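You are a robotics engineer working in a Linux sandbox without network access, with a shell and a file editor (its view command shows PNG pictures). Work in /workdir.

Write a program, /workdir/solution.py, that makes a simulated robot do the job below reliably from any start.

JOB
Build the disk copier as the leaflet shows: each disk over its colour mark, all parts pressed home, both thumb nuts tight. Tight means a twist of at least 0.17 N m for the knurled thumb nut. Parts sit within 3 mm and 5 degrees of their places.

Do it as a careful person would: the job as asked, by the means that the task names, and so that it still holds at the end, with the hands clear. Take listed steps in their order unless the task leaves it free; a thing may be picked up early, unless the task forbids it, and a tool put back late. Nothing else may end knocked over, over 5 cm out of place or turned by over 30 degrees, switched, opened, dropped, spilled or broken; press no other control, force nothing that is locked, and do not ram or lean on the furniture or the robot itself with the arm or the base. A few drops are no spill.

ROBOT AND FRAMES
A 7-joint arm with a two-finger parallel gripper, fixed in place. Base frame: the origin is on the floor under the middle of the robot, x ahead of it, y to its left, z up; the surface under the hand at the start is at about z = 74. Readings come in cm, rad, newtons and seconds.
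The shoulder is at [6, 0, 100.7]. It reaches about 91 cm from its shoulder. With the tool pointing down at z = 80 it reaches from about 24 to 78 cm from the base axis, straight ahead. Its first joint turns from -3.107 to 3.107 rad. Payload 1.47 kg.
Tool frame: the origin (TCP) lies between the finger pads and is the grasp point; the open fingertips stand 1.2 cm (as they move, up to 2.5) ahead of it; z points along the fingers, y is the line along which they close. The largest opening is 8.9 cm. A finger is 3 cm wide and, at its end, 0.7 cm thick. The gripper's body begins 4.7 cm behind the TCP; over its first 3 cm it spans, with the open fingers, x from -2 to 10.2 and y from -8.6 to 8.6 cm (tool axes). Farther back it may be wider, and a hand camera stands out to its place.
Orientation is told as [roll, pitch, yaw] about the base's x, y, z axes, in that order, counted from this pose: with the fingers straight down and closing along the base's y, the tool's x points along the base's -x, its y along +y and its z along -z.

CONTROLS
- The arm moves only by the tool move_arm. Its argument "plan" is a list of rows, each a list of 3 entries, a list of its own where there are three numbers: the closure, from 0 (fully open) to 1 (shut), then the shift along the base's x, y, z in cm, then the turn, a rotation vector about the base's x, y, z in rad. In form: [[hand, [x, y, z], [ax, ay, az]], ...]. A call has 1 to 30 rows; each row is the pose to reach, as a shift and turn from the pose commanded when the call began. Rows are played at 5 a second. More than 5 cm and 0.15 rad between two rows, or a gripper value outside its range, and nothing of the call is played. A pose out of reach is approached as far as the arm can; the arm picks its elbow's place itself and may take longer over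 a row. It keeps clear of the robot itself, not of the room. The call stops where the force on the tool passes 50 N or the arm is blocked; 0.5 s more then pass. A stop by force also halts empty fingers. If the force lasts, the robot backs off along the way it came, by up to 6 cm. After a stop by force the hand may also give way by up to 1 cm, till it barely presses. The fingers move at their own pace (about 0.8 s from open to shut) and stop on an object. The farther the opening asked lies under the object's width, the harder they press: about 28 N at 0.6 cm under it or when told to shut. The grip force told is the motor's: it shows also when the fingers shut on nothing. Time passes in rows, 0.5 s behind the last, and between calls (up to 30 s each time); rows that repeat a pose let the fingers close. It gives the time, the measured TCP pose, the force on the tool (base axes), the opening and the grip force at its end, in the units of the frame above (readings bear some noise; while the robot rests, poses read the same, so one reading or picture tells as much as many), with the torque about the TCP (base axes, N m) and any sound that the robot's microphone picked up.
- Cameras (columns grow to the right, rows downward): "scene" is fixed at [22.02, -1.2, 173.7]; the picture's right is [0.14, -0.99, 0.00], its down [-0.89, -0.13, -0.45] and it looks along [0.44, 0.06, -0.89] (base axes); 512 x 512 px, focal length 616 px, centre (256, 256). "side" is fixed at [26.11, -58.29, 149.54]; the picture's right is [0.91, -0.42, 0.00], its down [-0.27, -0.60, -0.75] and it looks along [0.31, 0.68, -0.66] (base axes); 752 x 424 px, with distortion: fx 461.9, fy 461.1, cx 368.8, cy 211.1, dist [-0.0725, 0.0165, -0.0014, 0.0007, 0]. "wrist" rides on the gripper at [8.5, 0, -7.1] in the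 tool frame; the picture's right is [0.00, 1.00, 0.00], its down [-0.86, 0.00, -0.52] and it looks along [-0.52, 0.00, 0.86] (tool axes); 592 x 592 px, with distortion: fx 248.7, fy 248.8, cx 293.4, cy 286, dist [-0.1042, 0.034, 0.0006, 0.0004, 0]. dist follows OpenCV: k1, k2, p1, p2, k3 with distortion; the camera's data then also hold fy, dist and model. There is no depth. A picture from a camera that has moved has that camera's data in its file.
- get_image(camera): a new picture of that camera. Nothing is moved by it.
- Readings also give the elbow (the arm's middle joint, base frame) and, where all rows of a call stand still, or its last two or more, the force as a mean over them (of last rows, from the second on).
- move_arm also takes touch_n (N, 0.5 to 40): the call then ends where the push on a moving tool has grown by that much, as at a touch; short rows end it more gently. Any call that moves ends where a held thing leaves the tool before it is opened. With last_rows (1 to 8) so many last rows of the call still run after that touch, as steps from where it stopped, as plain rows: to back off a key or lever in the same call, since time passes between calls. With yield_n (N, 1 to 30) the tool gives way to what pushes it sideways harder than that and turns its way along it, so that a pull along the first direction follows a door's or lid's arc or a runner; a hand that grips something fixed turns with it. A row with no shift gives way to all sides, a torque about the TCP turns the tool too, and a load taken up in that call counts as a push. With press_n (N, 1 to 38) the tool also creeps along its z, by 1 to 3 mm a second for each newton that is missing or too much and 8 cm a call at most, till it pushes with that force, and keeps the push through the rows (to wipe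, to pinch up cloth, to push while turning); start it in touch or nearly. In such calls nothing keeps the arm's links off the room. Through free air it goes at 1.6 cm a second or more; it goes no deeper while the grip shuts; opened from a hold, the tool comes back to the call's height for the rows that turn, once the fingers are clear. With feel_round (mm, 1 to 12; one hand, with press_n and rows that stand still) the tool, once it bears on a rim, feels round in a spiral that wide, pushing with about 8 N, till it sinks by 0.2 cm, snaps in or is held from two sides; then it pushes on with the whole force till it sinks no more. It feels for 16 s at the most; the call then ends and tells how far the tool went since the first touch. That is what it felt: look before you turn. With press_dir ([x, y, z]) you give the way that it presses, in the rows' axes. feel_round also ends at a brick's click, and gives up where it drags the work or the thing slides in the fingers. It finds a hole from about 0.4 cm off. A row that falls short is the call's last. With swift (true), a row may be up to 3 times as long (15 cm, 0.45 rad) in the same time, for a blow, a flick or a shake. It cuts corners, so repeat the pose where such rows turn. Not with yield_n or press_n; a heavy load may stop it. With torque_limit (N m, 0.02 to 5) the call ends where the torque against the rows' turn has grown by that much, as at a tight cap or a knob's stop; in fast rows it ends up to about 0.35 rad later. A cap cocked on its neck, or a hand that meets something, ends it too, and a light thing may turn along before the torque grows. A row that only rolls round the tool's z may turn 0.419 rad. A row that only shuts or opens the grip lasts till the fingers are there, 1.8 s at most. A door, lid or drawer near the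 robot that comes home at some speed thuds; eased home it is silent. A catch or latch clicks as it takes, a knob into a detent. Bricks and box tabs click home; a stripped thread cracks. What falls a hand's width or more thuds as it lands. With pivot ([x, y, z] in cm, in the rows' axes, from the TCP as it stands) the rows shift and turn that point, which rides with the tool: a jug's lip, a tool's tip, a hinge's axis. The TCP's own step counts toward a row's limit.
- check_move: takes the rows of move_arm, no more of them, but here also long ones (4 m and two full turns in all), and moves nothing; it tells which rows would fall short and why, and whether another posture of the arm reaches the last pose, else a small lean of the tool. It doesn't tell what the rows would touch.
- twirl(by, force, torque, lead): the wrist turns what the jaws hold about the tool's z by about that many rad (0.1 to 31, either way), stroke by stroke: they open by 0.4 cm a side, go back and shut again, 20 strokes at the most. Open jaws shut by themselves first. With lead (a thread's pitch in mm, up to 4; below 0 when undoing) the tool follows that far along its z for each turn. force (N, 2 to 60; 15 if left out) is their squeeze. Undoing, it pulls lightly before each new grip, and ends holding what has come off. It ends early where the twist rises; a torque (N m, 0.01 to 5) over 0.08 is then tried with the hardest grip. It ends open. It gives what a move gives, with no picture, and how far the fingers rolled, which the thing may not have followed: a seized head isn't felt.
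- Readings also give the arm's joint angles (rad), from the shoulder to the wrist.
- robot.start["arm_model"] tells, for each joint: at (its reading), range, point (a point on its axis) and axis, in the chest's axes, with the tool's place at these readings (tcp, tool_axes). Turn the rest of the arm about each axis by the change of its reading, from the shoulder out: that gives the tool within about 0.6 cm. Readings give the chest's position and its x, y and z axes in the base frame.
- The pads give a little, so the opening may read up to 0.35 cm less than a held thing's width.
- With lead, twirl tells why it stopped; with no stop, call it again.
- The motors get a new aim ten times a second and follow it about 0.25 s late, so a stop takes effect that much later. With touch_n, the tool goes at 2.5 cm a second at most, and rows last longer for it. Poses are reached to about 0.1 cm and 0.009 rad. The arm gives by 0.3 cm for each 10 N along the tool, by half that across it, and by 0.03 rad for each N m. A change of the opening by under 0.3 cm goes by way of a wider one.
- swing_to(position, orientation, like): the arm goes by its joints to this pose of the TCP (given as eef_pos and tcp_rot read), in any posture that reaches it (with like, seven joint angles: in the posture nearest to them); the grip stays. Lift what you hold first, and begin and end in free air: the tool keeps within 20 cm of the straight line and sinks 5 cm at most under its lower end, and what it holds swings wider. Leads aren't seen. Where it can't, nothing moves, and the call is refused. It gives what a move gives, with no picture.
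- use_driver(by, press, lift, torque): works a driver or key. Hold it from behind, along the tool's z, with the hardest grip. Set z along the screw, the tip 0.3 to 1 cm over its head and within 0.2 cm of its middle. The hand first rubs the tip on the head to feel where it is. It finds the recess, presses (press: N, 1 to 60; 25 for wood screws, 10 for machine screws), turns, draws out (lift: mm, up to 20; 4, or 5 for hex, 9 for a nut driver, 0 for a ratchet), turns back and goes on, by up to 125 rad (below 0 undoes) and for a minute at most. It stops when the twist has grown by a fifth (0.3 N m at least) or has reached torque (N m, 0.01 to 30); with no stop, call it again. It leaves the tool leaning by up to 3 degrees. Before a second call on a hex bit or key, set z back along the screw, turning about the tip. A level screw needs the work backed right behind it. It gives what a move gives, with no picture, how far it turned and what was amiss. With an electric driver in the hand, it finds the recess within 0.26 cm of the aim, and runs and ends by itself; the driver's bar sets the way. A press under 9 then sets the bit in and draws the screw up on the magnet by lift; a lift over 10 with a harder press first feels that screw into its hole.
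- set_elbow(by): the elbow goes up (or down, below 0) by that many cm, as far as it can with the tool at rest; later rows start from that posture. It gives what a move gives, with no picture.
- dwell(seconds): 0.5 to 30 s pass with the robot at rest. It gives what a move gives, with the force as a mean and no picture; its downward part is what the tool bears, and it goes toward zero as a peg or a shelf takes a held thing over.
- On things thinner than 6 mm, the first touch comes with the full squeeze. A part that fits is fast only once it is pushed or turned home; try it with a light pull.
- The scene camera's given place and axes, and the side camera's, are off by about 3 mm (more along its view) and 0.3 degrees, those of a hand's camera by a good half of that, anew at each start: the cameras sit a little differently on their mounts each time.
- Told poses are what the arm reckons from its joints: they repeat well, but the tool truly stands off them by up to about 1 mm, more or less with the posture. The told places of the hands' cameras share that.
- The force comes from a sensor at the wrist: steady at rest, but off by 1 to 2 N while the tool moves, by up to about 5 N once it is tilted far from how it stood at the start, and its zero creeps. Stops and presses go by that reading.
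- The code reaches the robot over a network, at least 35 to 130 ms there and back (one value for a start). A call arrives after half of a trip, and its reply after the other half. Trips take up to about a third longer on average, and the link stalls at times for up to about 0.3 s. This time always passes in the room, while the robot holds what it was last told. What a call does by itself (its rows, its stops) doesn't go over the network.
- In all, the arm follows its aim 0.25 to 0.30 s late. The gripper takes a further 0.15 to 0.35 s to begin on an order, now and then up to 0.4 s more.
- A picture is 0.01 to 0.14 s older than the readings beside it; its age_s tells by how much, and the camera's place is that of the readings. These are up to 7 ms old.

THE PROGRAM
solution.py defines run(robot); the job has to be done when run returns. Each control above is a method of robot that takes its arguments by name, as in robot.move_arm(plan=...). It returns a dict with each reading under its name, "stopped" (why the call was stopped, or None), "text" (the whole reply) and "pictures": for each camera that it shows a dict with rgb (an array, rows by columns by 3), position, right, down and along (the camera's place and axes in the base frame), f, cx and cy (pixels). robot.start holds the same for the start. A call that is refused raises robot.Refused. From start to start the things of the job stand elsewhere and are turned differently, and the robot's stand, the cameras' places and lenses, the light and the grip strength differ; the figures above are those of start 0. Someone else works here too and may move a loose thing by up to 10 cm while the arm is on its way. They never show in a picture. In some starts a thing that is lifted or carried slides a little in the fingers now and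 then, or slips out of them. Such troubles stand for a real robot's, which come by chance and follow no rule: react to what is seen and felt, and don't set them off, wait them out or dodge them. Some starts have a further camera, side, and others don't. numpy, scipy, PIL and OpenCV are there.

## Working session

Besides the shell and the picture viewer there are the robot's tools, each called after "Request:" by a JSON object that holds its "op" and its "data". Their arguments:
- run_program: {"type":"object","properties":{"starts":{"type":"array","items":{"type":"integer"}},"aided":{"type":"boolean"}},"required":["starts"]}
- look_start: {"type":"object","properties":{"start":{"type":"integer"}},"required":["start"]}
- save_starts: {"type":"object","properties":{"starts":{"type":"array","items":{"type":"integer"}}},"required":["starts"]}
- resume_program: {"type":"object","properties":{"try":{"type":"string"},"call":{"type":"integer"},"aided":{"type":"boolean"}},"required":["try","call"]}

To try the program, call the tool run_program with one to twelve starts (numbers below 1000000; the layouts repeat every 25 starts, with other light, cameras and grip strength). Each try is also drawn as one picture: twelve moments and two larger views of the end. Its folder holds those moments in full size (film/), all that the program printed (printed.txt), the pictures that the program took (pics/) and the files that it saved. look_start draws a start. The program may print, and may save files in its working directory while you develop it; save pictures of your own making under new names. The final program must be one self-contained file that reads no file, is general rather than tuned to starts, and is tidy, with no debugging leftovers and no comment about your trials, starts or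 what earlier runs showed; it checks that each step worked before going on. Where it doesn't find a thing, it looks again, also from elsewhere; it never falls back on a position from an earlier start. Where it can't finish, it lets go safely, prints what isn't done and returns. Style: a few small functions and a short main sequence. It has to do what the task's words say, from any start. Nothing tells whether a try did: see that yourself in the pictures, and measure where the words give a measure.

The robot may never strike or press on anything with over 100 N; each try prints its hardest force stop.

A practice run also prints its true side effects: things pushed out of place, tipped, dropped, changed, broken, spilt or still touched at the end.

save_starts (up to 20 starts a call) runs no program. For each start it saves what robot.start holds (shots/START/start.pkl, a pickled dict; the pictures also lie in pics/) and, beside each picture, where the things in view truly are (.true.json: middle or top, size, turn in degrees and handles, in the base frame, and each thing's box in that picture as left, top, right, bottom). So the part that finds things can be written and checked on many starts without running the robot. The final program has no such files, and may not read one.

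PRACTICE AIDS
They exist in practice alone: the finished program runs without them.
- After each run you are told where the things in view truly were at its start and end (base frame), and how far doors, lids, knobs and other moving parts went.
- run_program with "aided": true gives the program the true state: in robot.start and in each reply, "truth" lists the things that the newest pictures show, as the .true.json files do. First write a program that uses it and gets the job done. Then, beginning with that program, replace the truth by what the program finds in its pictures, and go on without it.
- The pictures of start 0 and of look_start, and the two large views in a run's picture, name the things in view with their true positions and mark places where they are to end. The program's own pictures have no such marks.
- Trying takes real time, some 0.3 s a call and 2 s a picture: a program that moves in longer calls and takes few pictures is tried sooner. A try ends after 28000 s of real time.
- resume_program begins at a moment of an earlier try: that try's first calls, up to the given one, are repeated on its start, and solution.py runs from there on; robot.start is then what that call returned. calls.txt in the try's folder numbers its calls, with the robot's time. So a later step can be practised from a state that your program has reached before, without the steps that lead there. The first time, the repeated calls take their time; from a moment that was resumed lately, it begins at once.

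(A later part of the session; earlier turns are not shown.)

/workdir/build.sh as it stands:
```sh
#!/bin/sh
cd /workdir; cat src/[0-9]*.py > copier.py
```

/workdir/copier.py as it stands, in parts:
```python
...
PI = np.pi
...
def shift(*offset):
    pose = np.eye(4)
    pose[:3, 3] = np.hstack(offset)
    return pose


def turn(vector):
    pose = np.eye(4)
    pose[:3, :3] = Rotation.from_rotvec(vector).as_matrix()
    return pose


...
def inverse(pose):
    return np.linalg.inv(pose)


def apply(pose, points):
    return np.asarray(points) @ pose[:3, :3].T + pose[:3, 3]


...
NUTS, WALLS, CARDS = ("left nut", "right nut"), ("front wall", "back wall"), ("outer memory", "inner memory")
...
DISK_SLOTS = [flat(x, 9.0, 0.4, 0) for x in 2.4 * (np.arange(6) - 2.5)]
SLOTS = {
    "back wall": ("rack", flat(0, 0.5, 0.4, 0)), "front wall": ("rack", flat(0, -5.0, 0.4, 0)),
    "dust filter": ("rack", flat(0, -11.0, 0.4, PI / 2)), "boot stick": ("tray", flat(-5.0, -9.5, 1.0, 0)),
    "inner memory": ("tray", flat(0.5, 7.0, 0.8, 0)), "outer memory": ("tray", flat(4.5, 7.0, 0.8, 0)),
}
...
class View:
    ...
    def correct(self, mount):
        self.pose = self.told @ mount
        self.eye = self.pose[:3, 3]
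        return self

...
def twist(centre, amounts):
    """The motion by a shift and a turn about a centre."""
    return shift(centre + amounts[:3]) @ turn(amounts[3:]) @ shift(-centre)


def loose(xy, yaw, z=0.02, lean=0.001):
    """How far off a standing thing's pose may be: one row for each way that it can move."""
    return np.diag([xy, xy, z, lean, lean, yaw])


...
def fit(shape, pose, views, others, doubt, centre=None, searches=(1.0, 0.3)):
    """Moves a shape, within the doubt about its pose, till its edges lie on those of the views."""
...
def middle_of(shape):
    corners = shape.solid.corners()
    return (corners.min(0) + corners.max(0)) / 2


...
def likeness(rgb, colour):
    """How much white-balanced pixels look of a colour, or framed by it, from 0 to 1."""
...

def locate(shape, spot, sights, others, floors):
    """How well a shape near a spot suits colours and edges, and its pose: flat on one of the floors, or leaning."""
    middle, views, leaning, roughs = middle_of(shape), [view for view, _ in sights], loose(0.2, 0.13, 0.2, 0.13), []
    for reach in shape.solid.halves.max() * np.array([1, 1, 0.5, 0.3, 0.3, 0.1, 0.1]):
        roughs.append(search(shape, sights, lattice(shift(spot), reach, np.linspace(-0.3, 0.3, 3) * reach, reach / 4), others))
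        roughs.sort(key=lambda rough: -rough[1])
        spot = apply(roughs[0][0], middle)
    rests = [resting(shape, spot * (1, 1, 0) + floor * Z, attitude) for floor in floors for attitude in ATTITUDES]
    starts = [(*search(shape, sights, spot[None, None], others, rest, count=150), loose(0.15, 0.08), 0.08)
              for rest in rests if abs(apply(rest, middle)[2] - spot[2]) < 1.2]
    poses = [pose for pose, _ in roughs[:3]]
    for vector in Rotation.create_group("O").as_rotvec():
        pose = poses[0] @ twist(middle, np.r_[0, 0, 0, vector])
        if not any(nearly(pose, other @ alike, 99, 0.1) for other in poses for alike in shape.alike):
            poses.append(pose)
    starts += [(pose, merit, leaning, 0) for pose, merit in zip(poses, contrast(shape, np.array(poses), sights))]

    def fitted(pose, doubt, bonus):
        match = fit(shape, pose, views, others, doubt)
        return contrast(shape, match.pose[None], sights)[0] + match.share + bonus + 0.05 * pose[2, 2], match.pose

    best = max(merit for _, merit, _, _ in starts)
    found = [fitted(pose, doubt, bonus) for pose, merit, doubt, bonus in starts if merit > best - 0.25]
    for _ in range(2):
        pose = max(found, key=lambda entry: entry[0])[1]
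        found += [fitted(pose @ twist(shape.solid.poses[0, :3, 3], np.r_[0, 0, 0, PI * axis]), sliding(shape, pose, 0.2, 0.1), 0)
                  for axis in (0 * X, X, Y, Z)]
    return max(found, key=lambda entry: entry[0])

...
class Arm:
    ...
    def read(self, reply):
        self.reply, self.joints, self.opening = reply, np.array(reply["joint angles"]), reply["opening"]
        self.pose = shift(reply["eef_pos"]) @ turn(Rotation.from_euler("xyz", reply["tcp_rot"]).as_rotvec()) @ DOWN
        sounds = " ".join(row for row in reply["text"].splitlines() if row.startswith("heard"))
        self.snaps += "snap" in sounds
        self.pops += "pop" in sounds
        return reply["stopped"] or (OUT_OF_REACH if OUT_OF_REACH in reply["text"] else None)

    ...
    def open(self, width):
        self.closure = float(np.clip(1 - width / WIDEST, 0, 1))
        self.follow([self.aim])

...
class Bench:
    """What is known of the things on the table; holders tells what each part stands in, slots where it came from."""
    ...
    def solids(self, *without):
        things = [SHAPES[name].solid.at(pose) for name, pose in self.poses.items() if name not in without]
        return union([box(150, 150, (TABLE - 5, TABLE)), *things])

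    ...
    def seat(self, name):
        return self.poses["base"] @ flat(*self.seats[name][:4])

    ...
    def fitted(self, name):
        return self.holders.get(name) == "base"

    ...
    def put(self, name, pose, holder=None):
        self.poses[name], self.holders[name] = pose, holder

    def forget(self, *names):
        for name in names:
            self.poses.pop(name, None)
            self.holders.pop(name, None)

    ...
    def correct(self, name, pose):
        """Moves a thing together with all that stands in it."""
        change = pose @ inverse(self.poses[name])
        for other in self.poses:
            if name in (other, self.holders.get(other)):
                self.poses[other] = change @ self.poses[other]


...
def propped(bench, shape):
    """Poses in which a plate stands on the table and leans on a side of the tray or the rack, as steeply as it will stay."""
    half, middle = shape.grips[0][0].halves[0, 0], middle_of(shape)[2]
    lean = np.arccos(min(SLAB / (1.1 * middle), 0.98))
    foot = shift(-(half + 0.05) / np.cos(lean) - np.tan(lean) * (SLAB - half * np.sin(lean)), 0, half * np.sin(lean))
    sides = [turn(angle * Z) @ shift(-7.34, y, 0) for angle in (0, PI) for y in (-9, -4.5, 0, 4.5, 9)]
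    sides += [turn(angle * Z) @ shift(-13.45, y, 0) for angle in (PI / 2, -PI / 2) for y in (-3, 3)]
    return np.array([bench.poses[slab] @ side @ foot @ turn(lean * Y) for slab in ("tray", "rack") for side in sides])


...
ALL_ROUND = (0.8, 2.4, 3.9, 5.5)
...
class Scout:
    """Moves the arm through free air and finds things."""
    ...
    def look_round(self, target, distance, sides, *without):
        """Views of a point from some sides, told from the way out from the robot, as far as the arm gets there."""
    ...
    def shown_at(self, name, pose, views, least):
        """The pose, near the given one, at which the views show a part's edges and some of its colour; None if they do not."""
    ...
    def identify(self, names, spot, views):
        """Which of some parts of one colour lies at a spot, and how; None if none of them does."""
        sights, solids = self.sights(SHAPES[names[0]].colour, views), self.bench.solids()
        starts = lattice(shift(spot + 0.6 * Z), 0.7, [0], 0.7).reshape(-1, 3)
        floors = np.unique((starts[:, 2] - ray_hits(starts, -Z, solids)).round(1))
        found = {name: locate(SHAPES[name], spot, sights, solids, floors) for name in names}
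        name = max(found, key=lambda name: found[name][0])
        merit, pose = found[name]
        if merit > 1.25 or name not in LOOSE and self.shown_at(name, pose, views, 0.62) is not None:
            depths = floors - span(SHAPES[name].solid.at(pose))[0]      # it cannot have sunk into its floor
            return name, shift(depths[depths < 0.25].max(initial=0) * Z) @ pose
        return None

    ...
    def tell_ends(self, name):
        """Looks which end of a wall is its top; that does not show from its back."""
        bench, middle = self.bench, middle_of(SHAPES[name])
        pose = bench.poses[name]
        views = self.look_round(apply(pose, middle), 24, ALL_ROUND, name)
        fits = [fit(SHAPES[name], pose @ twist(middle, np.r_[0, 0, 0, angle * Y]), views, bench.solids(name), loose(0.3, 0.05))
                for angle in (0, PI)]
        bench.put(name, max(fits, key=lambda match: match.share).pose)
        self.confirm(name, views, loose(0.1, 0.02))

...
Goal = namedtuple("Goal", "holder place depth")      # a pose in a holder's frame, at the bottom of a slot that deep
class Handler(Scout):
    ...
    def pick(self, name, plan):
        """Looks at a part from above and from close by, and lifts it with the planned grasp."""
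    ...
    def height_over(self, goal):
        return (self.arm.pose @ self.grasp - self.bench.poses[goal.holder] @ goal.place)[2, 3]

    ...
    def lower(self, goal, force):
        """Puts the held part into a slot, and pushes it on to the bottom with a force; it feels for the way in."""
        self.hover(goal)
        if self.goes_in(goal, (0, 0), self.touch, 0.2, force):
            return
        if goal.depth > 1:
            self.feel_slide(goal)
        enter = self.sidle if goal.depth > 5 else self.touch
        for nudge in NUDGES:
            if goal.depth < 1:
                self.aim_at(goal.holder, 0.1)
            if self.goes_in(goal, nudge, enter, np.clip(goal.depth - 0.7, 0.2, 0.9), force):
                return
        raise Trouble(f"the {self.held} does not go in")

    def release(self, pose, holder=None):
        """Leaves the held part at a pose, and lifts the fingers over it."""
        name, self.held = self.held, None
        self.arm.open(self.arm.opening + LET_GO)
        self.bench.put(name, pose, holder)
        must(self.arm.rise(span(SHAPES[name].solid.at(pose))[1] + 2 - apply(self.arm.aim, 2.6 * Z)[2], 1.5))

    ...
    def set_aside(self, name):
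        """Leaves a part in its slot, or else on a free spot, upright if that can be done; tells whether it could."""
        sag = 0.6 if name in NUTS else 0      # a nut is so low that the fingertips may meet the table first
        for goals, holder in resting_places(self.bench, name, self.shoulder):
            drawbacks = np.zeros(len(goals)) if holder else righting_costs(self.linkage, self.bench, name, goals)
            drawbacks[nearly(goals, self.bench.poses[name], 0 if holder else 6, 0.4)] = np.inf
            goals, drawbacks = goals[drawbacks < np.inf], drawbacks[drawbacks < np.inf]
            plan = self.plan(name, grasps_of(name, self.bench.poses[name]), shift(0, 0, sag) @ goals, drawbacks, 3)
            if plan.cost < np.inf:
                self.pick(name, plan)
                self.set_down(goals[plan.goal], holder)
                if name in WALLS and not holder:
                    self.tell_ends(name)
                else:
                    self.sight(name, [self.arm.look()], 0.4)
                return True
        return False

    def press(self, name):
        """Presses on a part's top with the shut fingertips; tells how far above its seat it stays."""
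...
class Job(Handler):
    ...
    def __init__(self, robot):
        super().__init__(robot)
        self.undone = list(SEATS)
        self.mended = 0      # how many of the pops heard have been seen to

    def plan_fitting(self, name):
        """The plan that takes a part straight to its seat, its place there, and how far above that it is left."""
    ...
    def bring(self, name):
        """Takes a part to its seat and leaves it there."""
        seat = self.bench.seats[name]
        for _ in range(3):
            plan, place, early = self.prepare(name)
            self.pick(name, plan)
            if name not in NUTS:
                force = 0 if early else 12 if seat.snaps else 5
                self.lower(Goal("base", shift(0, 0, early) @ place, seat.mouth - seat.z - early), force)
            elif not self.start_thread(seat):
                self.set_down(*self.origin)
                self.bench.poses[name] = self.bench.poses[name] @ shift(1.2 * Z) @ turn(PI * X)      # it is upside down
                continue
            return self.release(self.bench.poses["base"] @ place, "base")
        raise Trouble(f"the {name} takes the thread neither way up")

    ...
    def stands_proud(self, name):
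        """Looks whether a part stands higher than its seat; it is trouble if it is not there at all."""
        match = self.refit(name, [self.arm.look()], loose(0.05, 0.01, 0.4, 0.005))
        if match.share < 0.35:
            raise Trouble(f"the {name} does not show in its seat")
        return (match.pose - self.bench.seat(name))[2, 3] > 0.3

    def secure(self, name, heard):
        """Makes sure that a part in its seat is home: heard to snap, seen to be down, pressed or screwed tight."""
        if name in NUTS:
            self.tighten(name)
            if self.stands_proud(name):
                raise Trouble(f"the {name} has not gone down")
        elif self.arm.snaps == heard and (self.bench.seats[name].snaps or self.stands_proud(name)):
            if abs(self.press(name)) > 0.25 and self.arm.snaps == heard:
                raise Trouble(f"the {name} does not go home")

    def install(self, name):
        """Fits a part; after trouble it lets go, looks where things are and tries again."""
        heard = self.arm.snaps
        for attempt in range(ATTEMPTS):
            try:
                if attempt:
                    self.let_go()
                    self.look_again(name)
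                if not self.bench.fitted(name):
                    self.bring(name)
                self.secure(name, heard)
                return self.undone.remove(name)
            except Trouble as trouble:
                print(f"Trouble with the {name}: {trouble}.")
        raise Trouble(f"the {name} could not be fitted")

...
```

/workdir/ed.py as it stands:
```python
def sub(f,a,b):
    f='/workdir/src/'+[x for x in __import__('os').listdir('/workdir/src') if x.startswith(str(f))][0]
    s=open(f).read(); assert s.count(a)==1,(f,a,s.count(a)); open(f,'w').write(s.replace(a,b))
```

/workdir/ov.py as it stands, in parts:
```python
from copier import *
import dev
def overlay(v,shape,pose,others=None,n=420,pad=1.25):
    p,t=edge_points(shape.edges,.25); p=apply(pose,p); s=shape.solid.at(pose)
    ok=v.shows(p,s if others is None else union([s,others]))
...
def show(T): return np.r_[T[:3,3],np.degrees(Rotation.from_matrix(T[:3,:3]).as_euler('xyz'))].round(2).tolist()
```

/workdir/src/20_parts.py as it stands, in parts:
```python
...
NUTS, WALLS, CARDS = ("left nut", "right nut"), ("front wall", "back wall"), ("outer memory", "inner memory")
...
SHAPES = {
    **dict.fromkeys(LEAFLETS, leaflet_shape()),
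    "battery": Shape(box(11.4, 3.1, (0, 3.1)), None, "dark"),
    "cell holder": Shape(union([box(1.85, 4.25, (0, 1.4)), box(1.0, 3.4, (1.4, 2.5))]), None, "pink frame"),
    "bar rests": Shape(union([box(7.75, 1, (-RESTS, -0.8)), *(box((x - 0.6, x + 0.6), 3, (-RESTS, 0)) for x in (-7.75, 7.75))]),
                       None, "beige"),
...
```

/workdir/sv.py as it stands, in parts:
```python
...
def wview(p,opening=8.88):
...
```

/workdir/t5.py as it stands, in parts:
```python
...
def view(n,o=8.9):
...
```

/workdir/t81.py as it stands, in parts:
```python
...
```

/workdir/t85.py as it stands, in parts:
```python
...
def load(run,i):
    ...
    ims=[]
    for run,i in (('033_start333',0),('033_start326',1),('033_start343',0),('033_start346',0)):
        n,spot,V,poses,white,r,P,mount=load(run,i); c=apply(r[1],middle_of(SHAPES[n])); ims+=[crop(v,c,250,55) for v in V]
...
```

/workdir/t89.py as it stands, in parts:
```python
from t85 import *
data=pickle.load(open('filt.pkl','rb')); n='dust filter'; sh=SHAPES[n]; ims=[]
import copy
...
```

View /workdir/v/a.png

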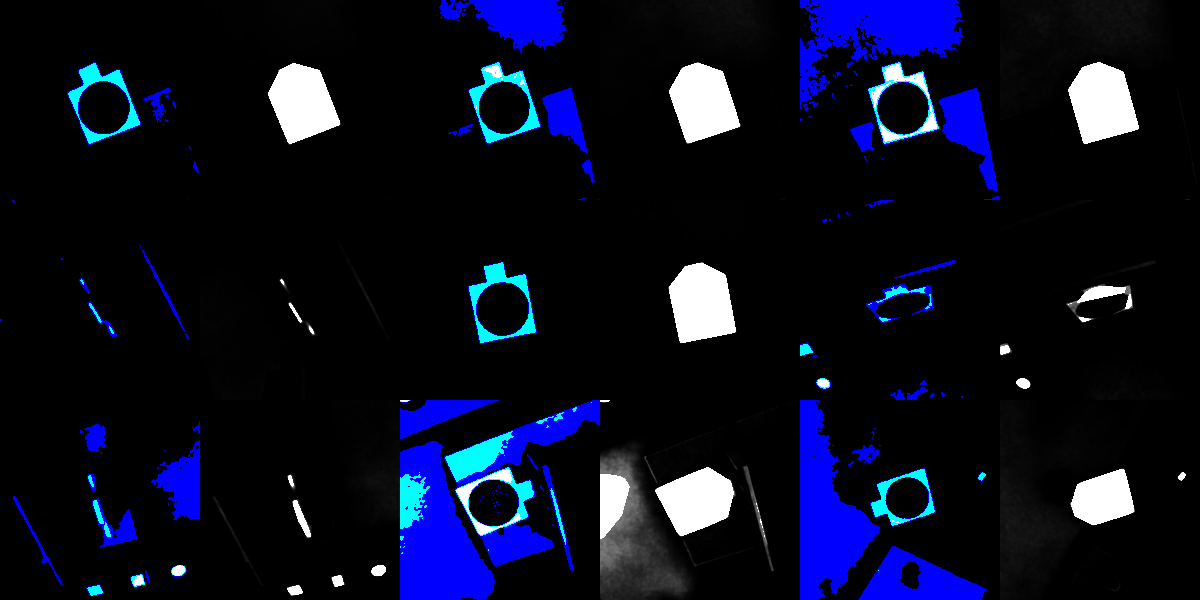

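```bash
cd /workdir && python - <<'E'
from ed import sub
sub(35,'''def locate(shape,''','''def best_way_round(shape, pose, views, others, axes):
    """Of a pose and its half turns about some of the shape's axes, the one whose edges suit the views best."""
    poses = [pose @ twist(middle_of(shape), np.r_[0, 0, 0, PI * axis]) for axis in (0 * X, *axes)]
    return max((fit(shape, start, views, others, loose(0.3, 0.05)) for start in poses), key=lambda match: match.share).pose


def locate(shape,''')
sub(55,'''        bench, middle = self.bench, middle_of(SHAPES[name])
        pose = bench.poses[name]
        views = self.look_round(apply(pose, middle), 24, ALL_ROUND, name)
        fits = [fit(SHAPES[name], pose @ twist(middle, np.r_[0, 0, 0, angle * Y]), views, bench.solids(name), loose(0.3, 0.05))
                for angle in (0, PI)]
        bench.put(name, max(fits, key=lambda match: match.share).pose)
''','''        bench, shape = self.bench, SHAPES[name]
        views = self.look_round(apply(bench.poses[name], middle_of(shape)), 24, ALL_ROUND, name)
        bench.put(name, best_way_round(shape, bench.poses[name], views, bench.solids(name), [Y]))
''')
sub(55,'''        merit, pose = found[name]
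''','''        merit, pose = found[name]
        if name in CARDS:
            pose = best_way_round(SHAPES[name], pose, views, solids, (X, Y, Z))
''')
sub(50,'''    return np.array([bench.poses[slab] @ side @ foot @ turn(lean * Y) for slab in ("tray", "rack") for side in sides])
''','''    sides = [bench.poses["tray"] @ side for side in sides] + [bench.poses["rack"] @ side for side in sides if side[0, 3] > -5]
    return np.array(sides) @ foot @ turn(lean * Y)      # none beyond the rack, where other things lie
''')
sub(60,'''        """Puts the held part into a slot, and pushes it on to the bottom with a force; it feels for the way in."""''',
'''        """Puts the held part into a slot, and pushes it on towards the bottom with a force; it feels for the way in."""''')
sub(70,'''        self.mended = 0      # how many of the pops heard have been seen to
''','''        self.mended = 0      # how many of the pops heard have been seen to
        self.jammed = None      # a part that was pressed in vain, and has to come out again
''')
sub(70,'''        """Takes a part to its seat and leaves it there."""''','''        """Takes a part to its seat and leaves it there; tells whether it was felt to stop short."""''')
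sub(70,'''            self.pick(name, plan)
            if name not in NUTS:
                force = 0 if early else 12 if seat.snaps else 5
                self.lower(Goal("base", shift(0, 0, early) @ place, seat.mouth - seat.z - early), force)
            elif''','''            goal = Goal("base", shift(0, 0, early) @ place, seat.mouth - seat.z - early)
            self.pick(name, plan)
            if name not in NUTS:
                self.lower(goal, 0 if early else 12 if seat.snaps else 5)
            elif''')
sub(70,'''            return self.release(self.bench.poses["base"] @ place, "base")
''','''            short = self.height_over(goal) > 0.25
            self.release(self.bench.poses["base"] @ place, "base")
            return short
''')
sub(70,'def secure(self, name, heard):','def secure(self, name, heard, short):')
sub(70,'''(self.bench.seats[name].snaps or self.stands_proud(name)):
            if abs(self.press(name)) > 0.25 and self.arm.snaps == heard:
''','''(short or self.bench.seats[name].snaps or self.stands_proud(name)):
            if abs(self.press(name)) > 0.25 and self.arm.snaps == heard:
                self.jammed = name
''')
sub(70,'''        heard = self.arm.snaps
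        for attempt''','''        heard, short = self.arm.snaps, False
        for attempt''')
sub(70,'''                if not self.bench.fitted(name):
                    self.bring(name)
                self.secure(name, heard)
''','''                if not self.bench.fitted(name) or name == self.jammed:
                    self.jammed = None
                    short = self.bring(name)
                self.secure(name, heard, short)
''')
E
./build.sh; for f in runs/0{20,21,22,23,26,29,33}_*/log.txt; do awk -v f=$f '/^STEP/{s=$2" "$3} /^lowered/{split($0,a,","); z=a[3]+0; if (z>0.2 && s !~ /disk|memory|power|sink|stick/) print f, s, $0} /^pressed/{print f,s,$0}' $f; done | cut -c6-120 | grep -v "disk pressed" | head -40; echo; sed -n '101,229p' runs/033_start346/log.txt | grep -E "inhand|refit dust|slide|PLAN" | cut -c1-140 | head -24
```

```text
021_start305/log.txt fan call pressed 0.07680551642323508
021_start317/log.txt fan call pressed -0.028313134119471783
023_start327/log.txt back wall pressed -0.11913053736027734
033_start333/log.txt inner memory pressed -2.5195245307797336
033_start346/log.txt front wall lowered [-0.01, -0.03, 0.67, 0.13, 0.09, 0.05]

PLAN dust filter 6.88 6.16 [-2.01, 0.0, 3.09, 0.0, -90.0, 0.0] 9 cpu 2.2
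refit dust filter [0.0, 0.04, 0.02, -0.14, 0.0, -0.0] 0.83 257 T [0.04, -0.13, -0.05] yaw -33.4 tilt 90
refit dust filter [0.01, 0.01, -0.05, 0.1, 0.0, 0.0] 0.76 513 T [0.08, -0.13, -0.04] yaw -33.2 tilt 90
inhand [0.24, -0.0, 0.13, 0.05, 3.63, 0.0] [] TAKEN T [0.09, -0.09, 0.01] yaw -0.2 tilt 94
refit dust filter [-0.0, -0.09, 0.03, -0.22, 0.0, -0.0] 0.77 257 T [0.07, -0.02, -0.03] yaw -3.1 tilt 90
PLAN dust filter 9.92 6.16 [-2.25, 0.0, 4.17, 0.0, -30.0, 0.0] 1 cpu 1.0
PLAN dust filter 11.55 6.16 [-2.25, 0.0, 4.52, 0.0, -30.0, 0.0] 0 cpu 1.0
refit dust filter [0.0, -0.08, 0.04, -0.21, -0.0, 0.0] 0.85 250 T [0.14, -0.04, -0.03] yaw -17.5 tilt 90
refit dust filter [0.01, 0.04, -0.0, -0.02, -0.01, 0.0] 0.76 483 T [0.11, -0.01, -0.02] yaw -8.7 tilt 90
inhand same []  T [0.07, 0.02, 0.01] yaw -0.5 tilt 0
inhand same []  T [0.06, -0.05, -0.03] yaw -0.4 tilt 0
slide -0.06
```

```bash
cd /workdir && cat > t90.py <<'E'
from t85 import *
def scout(poses,white):
    s=Scout.__new__(Scout); s.bench=b=Bench(); b.poses=dict(poses); s.white=white; s.held=None; return s
if sys.argv[1]=='a':
    for run,i in (('033_start333',0),('033_start326',2)):
        n,spot,V,poses,white,r,P,mount=load(run,i); s=scout(poses,white)
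        p=best_way_round(SHAPES[n],r[1],V,s.bench.solids(),(X,Y,Z)); print(run,show(inverse(r[1])@p))
    # tilted wall in 346
    L=pickle.load(open('runs/033_start346/looks.pkl','rb')); i=[k for k,l in enumerate(L) if 'yellow' in l[0]][0]
    n,spot,V,poses,white,r,P,mount=load('033_start346',i); s=scout(poses,white); k=min(L[i][2])
    V=[wview(p).correct(mount) for p in P[k-10:k-4]]; seat=s.bench.seat('front wall'); s.bench.forget('front wall')
    p=s.shown_at('front wall',seat,V,0.54); print('wall',None if p is None else show(inverse(seat)@p))
    s.bench.put('front wall',p if p is not None else seat); seat=s.bench.seat('back wall'); s.bench.forget('back wall')
    p=s.shown_at('back wall',seat,V,0.54); print('wall',None if p is None else show(inverse(seat)@p))
    n,spot,V,poses,white,r,P,mount=load('033_start346',0); s=scout(poses,white); f=s.identify([n],spot,V); print(show(r[1]),f and show(f[1]))
else:
    for run,c,tilt,V,poses,white in pickle.load(open('filt.pkl','rb')):
        if run in ('033_start333','033_start335'):
            s=scout(poses,white); f=s.identify(['dust filter'],c+.3,V[-4:]); print(run,c,tilt,f and (show(f[1]),apply(f[1],middle_of(SHAPES[f[0]])).round(1)),flush=True)
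E
time (python t90.py a & python t90.py b; wait)
```

```text
033_start333 [47.896 27.603 75.695] 112 ([51.53, 27.44, 77.16, 178.48, -67.82, 179.92], array([47.9, 27.5, 75.7]))
033_start333 [0.0, 0.0, 3.03, -179.92, 0.0, -0.0]
033_start326 [-0.0, 0.01, 3.03, -179.91, 0.0, -0.0]
wall [-0.7, 0.03, 0.31, 1.3, 8.17, 0.75]
wall [0.14, -0.05, -0.03, -0.19, -0.08, -0.1]
[45.67, 22.99, 76.02, 176.89, 89.71, -178.77] [45.67, 22.99, 76.07, 178.76, -89.67, 5.57]
033_start335 [53.905 22.697 78.602] 45 ([51.13, 22.83, 75.81, 3.72, 44.73, 2.86], array([53.9, 22.7, 78.6]))
real	0m21.236s
user	0m40.865s
sys	0m0.918s
```

```bash
cd /workdir && sed -n '140,175p' runs/033_start346/log.txt | grep -v swing_to | cut -c1-185 | head -26; sed -n '228,241p' runs/033_start346/log.txt | cut -c1-185; sed -n '178,186p' runs/033_start343/log.txt | cut -c1-185
```

```text
  #108 move_arm {'n': 27, 'd': [-0.41, 34.77, 17.15]} t 234.1 [46.24, 22.37, 95.97] F [0.1, -0.3, -0.1] M [0.05, 0.02, 0.04] o 6.2 27.6 J [-0.122, -0.356, 0.693, 2.534, -0.113, 0.438, -
  #111 pic wrist
inhand same []  T [0.07, 0.02, 0.01] yaw -0.5 tilt 0
refit rack [0.09, -0.2, 0.0, 0.01, -0.0, 0.07] 0.72 227
  #112 move_arm {'n': 8, 'd': [-0.2, -0.11, -12.1]} t 238.9 [46.0, 22.18, 83.85] F [0.3, -0.3, 0.2] M [0.04, 0.05, 0.03] o 6.2 28.4
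  #117 move_arm {'touch_n': 6, 'n': 7, 'd': [0.0, 0.0, -2.0]} t 245.0 [46.03, 22.2, 81.91] F [0.1, -0.6, 0.2] M [0.08, 0.03, 0.05] o 6.2 28.2
  #118 pic wrist
inhand same []  T [0.06, -0.05, -0.03] yaw -0.4 tilt 0
refit rack [0.03, -0.0, -0.0, 0.03, 0.0, 0.0] 0.64 150
  #119 move_arm {'touch_n': 6, 'n': 3, 'd': [-0.01, -0.04, -0.01]} t 246.6 [46.03, 22.21, 81.91] F [0.2, -0.3, 0.3] M [0.05, 0.05, 0.04] o 6.2 27.9
  #120 move_arm {'touch_n': 4, 'n': 11, 'd': [0.0, 0.0, -2.2]} t 248.8 [46.06, 22.2, 80.43] F [-0.2, -0.5, 1.2] M [0.06, 0.02, 0.04] o 6.2 27.8 stopped in row 8: touch the 
  #121 move_arm {'n': 3, 'd': [0.0, 0.0, 1.43]} t 250.1 [46.04, 22.21, 81.82] F [0.2, -0.3, 0.4] M [0.05, 0.06, 0.03] o 6.2 27.2
  #122 move_arm {'n': 4, 'd': [0.0, 0.0, 2.5]} t 251.5 [45.98, 22.18, 84.33] F [0.1, -0.2, 0.2] M [0.03, 0.03, 0.02] o 6.2 27.5
  #123 move_arm {'touch_n': 6, 'n': 3, 'd': [-0.7, -0.02, -0.0]} t 252.8 [45.31, 22.14, 84.34] F [0.2, -0.3, 0.3] M [0.04, 0.05, 0.03] o 6.2 28.3
  #124 move_arm {'touch_n': 4, 'n': 21, 'd': [0.0, 0.0, -4.7]} t 256.9 [45.33, 22.16, 80.42] F [0.0, -0.1, 1.3] M [0.05, 0.07, 0.04] o 6.2 28.1 stopped in row 18: touch the
slide -0.06
  #125 move_arm {'n': 3, 'd': [0.0, 0.0, 1.5]} t 258.1 [45.3, 22.12, 81.89] F [0.2, -0.2, 0.3] M [0.03, 0.05, 0.03] o 6.2 27.6
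  #126 move_arm {'touch_n': 6, 'n': 3, 'd': [0.7, 0.02, -0.0]} t 259.4 [46.02, 22.16, 81.95] F [0.2, -0.4, 0.3] M [0.06, 0.06, 0.04] o 6.2 27.9
  #127 move_arm {'touch_n': 4, 'n': 11, 'd': [0.0, 0.0, -2.2]} t 261.7 [46.05, 22.22, 80.43] F [-0.3, -0.5, 1.4] M [0.07, 0.05, 0.05] o 6.2 27.9 stopped in row 9: touch the 
  #128 move_arm {'n': 3, 'd': [0.0, 0.0, 1.49]} t 262.9 [46.0, 22.18, 81.94] F [0.3, -0.3, 0.3] M [0.05, 0.06, 0.04] o 6.2 27.4
  #129 move_arm {'touch_n': 6, 'n': 3, 'd': [0.05, 0.06, -0.0]} t 264.1 [46.07, 22.27, 81.92] F [0.1, -0.4, 0.5] M [0.06, 0.06, 0.05] o 6.2 27.7
  #130 move_arm {'touch_n': 4, 'n': 11, 'd': [0.0, 0.0, -2.2]} t 266.4 [46.16, 22.28, 80.45] F [0.1, -0.3, 1.0] M [0.07, 0.04, 0.03] o 6.2 27.9 stopped in row 8: touch the 
  #131 move_arm {'n': 3, 'd': [0.0, 0.0, 1.47]} t 267.6 [46.04, 22.23, 81.86] F [0.5, -0.2, 0.3] M [0.04, 0.09, 0.03] o 6.2 28.3
  #132 move_arm {'touch_n': 6, 'n': 3, 'd': [-0.16, -0.07, -0.0]} t 268.8 [45.95, 22.2, 81.9] F [0.5, -0.3, 0.0] M [0.05, 0.07, 0.03] o 6.2 27.7
  #133 move_arm {'touch_n': 4, 'n': 11, 'd': [0.0, 0.0, -2.2]} t 271.0 [45.97, 22.22, 80.44] F [-0.4, -0.5, 1.3] M [0.07, 0.02, 0.04] o 6.2 27.5 stopped in row 8: touch the 
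  #134 move_arm {'n': 3, 'd': [0.0, 0.0, 1.48]} t 272.2 [45.92, 22.19, 81.9] F [0.3, -0.2, -0.1] M [0.04, 0.03, 0.03] o 6.2 27.9
  #191 move_arm {'n': 3, 'd': [0.0, 0.0, 1.48]} t 361.6 [46.0, 21.8, 81.89] F [0.2, -0.3, 0.2] M [0.06, 0.03, 0.03] o 6.2 27.8
PRINT Trouble with the dust filter: the dust filter does not go in.
  #192 move_arm {'n': 29, 'd': [0.48, -34.36, -4.09]} t 368.1 [46.51, -12.48, 77.76] F [0.0, -0.1, 0.2] M [-0.02, 0.01, 0.02] o 6.2 27.8 J [-0.276, 0.435, -0.468, 2.407, 1.517, 1.237, -
  #193 swing_to {} t 369.2 [46.59, -12.51, 77.84] F [0.0, -0.3, 0.2] M [0.0, 0.01, 0.03] o 6.2 27.9 J [-0.567, 0.393, -0.166, 2.407, 1.454, 1.122, -2.752]
  #194 swing_to {} t 370.2 [46.58, -12.51, 77.83] F [0.1, -0.1, 0.3] M [-0.02, 0.03, 0.03] o 6.2 27.1 J [-0.71, 0.389, -0.021, 2.409, 1.426, 1.073, -2.745]
  #195 pic wrist
inhand same []  T [0.1, -0.02, -0.02] yaw 3.5 tilt 91
  #196 move_arm {'touch_n': 3, 'n': 11, 'd': [0.0, 0.0, -2.2]} t 372.6 [46.6, -12.52, 76.37] F [0.0, 0.1, 0.2] M [-0.02, 0.0, 0.0] o 6.2 27.5 stopped in row 8: touch the 
  #197 move_arm {'n': 3, 'd': [0.0, 0.0, 0.0]} t 374.0 [46.61, -12.52, 76.37] F [0.1, 0.1, 0.4] M [-0.03, 0.02, 0.01] o 6.68 0.0
  #198 move_arm {'n': 3, 'd': [0.0, 0.0, 1.38]} t 375.2 [46.58, -12.48, 77.78] F [0.1, 0.0, 0.3] M [-0.01, 0.01, 0.03] o 6.68 0.1
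  #199 move_arm {'n': 3, 'd': [0.0, 0.0, 0.0]} t 376.8 [46.58, -12.48, 77.78] F [0.2, -0.1, 0.3] M [-0.01, 0.02, 0.03] o 7.2 0.0
  #200 move_arm {'n': 6, 'd': [0.0, 0.0, 5.0]} t 378.6 [46.54, -12.48, 82.77] F [0.0, -0.2, 0.2] M [0.01, 0.0, 0.04] o 7.2 0.1
  #201 move_arm {'n': 7, 'd': [0.0, 0.0, 10.87]} t 380.6 [46.58, -12.5, 93.62] F [0.0, 0.0, 0.0] M [0.01, -0.02, 0.01] o 7.2 0.1
  #202 swing_to {} t 381.5 [46.58, -12.5, 93.61] F [0.1, 0.0, 0.1] M [0.0, 0.0, 0.02] o 7.2 0.1 J [-0.698, -0.072, -0.054, 2.466, 1.211, 1.176, -2.313]
PLAN inner memory 11.17 0.3 [0.0, -2.48, 5.02, 0.0, -7.5, 90.0] 0 cpu 3.0
  #133 move_arm {'n': 19, 'd': [-2.55, -2.63, 12.9]} t 283.5 [55.25, 29.63, 94.22] F [-0.1, 0.0, -0.2] M [0.02, 0.01, 0.0] o 7.29 0.0 J [0.031, 0.255, 0.517, 1.902, -0.028, 0.803, -2.58
  #134 swing_to {} t 284.6 [55.23, 29.65, 94.26] F [0.0, 0.0, -0.2] M [0.02, 0.01, 0.0] o 7.29 0.0 J [0.229, 0.232, 0.302, 1.902, 0.052, 0.805, -2.642]
  #135 swing_to {} t 285.6 [55.18, 29.67, 94.19] F [-0.1, -0.3, -0.4] M [0.04, 0.0, 0.01] o 7.29 0.1 J [0.471, 0.225, 0.042, 1.901, 0.136, 0.808, -2.698]
  #136 move_arm {'n': 3, 'd': [0.0, 0.0, 0.0]} t 287.7 [55.19, 29.68, 94.21] F [0.0, -0.1, -0.4] M [0.03, 0.01, 0.01] o 1.08 0.1
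  #137 pic wrist
refit inner memory [0.19, 0.48, 0.04, 0.05, -0.0, -0.27] 0.57 290 T [-0.49, 0.92, -0.51] yaw 0.4 tilt 44
PRINT Trouble with the inner memory: there is no clear way for the arm.
  #138 move_arm {'n': 3, 'd': [0.0, 0.0, 0.0]} t 289.6 [55.18, 29.68, 94.21] F [0.1, 0.0, -0.4] M [0.02, 0.02, 0.0] o 1.56 0.2
```

```bash
cd /workdir && python - <<'E'
from ed import sub
sub(50,'''    if name in bench.slots and name not in CARDS:      # a card's slot is too narrow to find again''','''    if name in bench.slots and name not in (*CARDS, "dust filter"):      # their slots are too narrow to find again''')
E
./build.sh; python -m pyflakes copier.py 2>&1 | head; awk 'length>135{print FILENAME": "FNR": "length}' src/*.py
cat > t91.py <<'E'
from t85 import *
L=pickle.load(open('runs/033_start346/looks.pkl','rb')); i=[k for k,l in enumerate(L) if 'yellow' in l[0]][0]
n,spot,V,poses,white,r,P,mount=load('033_start346',i); k=min(L[i][2])
s=Scout.__new__(Scout); s.bench=b=Bench(); b.poses=dict(poses); s.white=white; s.held=None
V=[wview(p).correct(mount) for p in P[k-10:k]]
for n in (*WALLS,'dust filter'):
    b.forget(n); print(n,s.shown_at(n,b.poses['rack']@SLOTS[n][1],V,0.45))
b.forget('red disk'); print([s.shown_at('red disk',b.poses['rack']@x,V[-4:],0.54) is not None for x in DISK_SLOTS])
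E
(python t91.py & timeout 100 python t81.py 3 "dust filter,inner memory" 023_start333 2>&1 | cut -c1-170; wait)
```

```text
python3.13: No module named pyflakes
src/35_find.py: 51: 143
front wall None
back wall None
dust filter None
[False, False, False, True, False, False]
dust filter 023_start333 [45.89, 27.5, 76.03, 24.07, 90.0, 0.0]
       dust filter 6.0 [-2.33, 0.0, 2.19, 0.0, -75.0, 0.0] -> [60.46, -11.07, 74.23, 0.05, 65.22, -92.19] None
       dust filter 2.7 [-1.51, 0.0, 2.85, 0.0, 67.5, -180.0] -> [51.47, -10.72, 74.23, 0.05, 65.22, -92.19] None
   OK 7.4 2.12 [-1.66, 0.0, 8.32, 0.0, -37.5, 0.0] 11
dust filter 023_start333 [44.73, 30.56, 74.23, 84.45, -90.0, 0.0]
   FAIL 11
inner memory 023_start333 [72.65, -22.46, 74.15, -6.03, 90.0, 0.0]
       inner memory 7.5 [-2.11, 0.0, 2.73, 180.0, 82.5, -0.0] -> [47.49, -23.86, 75.94, 135.0, 90.0, 0.0] None
   OK 10.7 6.8 [-2.26, 0.0, 2.44, 0.0, -30.0, 0.0] 7
inner memory 023_start333 [61.65, -23.93, 75.94, 85.62, -90.0, 0.0]
       inner memory 10.2 [2.42, 0.0, 2.51, -0.0, -45.0, 180.0] -> [55.87, -14.4, 74.04, -0.03, -11.54, 87.63] None
   OK 7.8 0.3 [0.0, -0.22, 5.11, -0.0, 7.5, -90.0] 6
```

```bash
cd /workdir && python - <<'E'
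from ed import sub
sub(35,'''    return np.dstack([free * likeness(cv2.GaussianBlur(np.float32(view.rgb), None, 0.8) / np.float32(white), colour), free]).astype(np.float32)
''','''    balanced = cv2.GaussianBlur(np.float32(view.rgb), None, 0.8) / np.float32(white)
    return np.dstack([free * likeness(balanced, colour), free]).astype(np.float32)
''')
E
./build.sh; cp copier.py solution.py; cp copier.py solution_034.py; cp -r src src_old_1405; python t91.py; python - <<'E'
import ast,builtins
src=open('/workdir/solution.py').read(); t=ast.parse(src)
import solution
names={n.id for n in ast.walk(t) if isinstance(n,ast.Name) and isinstance(n.ctx,ast.Load)}
stored={n.id for n in ast.walk(t) if isinstance(n,ast.Name) and isinstance(n.ctx,ast.Store)}|{a.arg for n in ast.walk(t) if isinstance(n,ast.arguments) for a in n.args+([n.vararg] if n.vararg else [])+([n.kwarg] if n.kwarg else [])}|{n.name for n in ast.walk(t) if isinstance(n,(ast.FunctionDef,ast.ExceptHandler))}
print('undefined',names-stored-set(dir(solution))-set(dir(builtins)))
attrs={n.attr for n in ast.walk(t) if isinstance(n,ast.Attribute)}
print('unused',[n.name for n in ast.walk(t) if isinstance(n,ast.FunctionDef) and n.name not in names|attrs])
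E
head -30 solution.py
```

```text
front wall None
back wall None
dust filter None
[False, False, False, True, False, False]
undefined set()
unused ['run']
"""Builds the disk copier: finds the parts, fits them in the leaflet's order, tightens the nuts.

Lengths are in cm, angles in rad. A pose is a 4 x 4 matrix; a part's frame has its origin in the
middle of its underside and the axes of the copier's base when the part is fitted.
"""
import itertools
from collections import namedtuple

import cv2
import numpy as np
from scipy import ndimage, optimize
from scipy.spatial.transform import Rotation

PI = np.pi
X, Y, Z = np.eye(3)
DOWN = np.diag([-1.0, 1.0, -1.0, 1.0])
RANDOM = np.random.default_rng(0)
BOX_EDGES = [(i, i | bit) for i in range(8) for bit in (1, 2, 4) if not i & bit]


class Trouble(Exception):
    """A step did not work."""


# ---------------------------------------------------------------- geometry

def shift(*offset):
    pose = np.eye(4)
    pose[:3, 3] = np.hstack(offset)
    return pose
```

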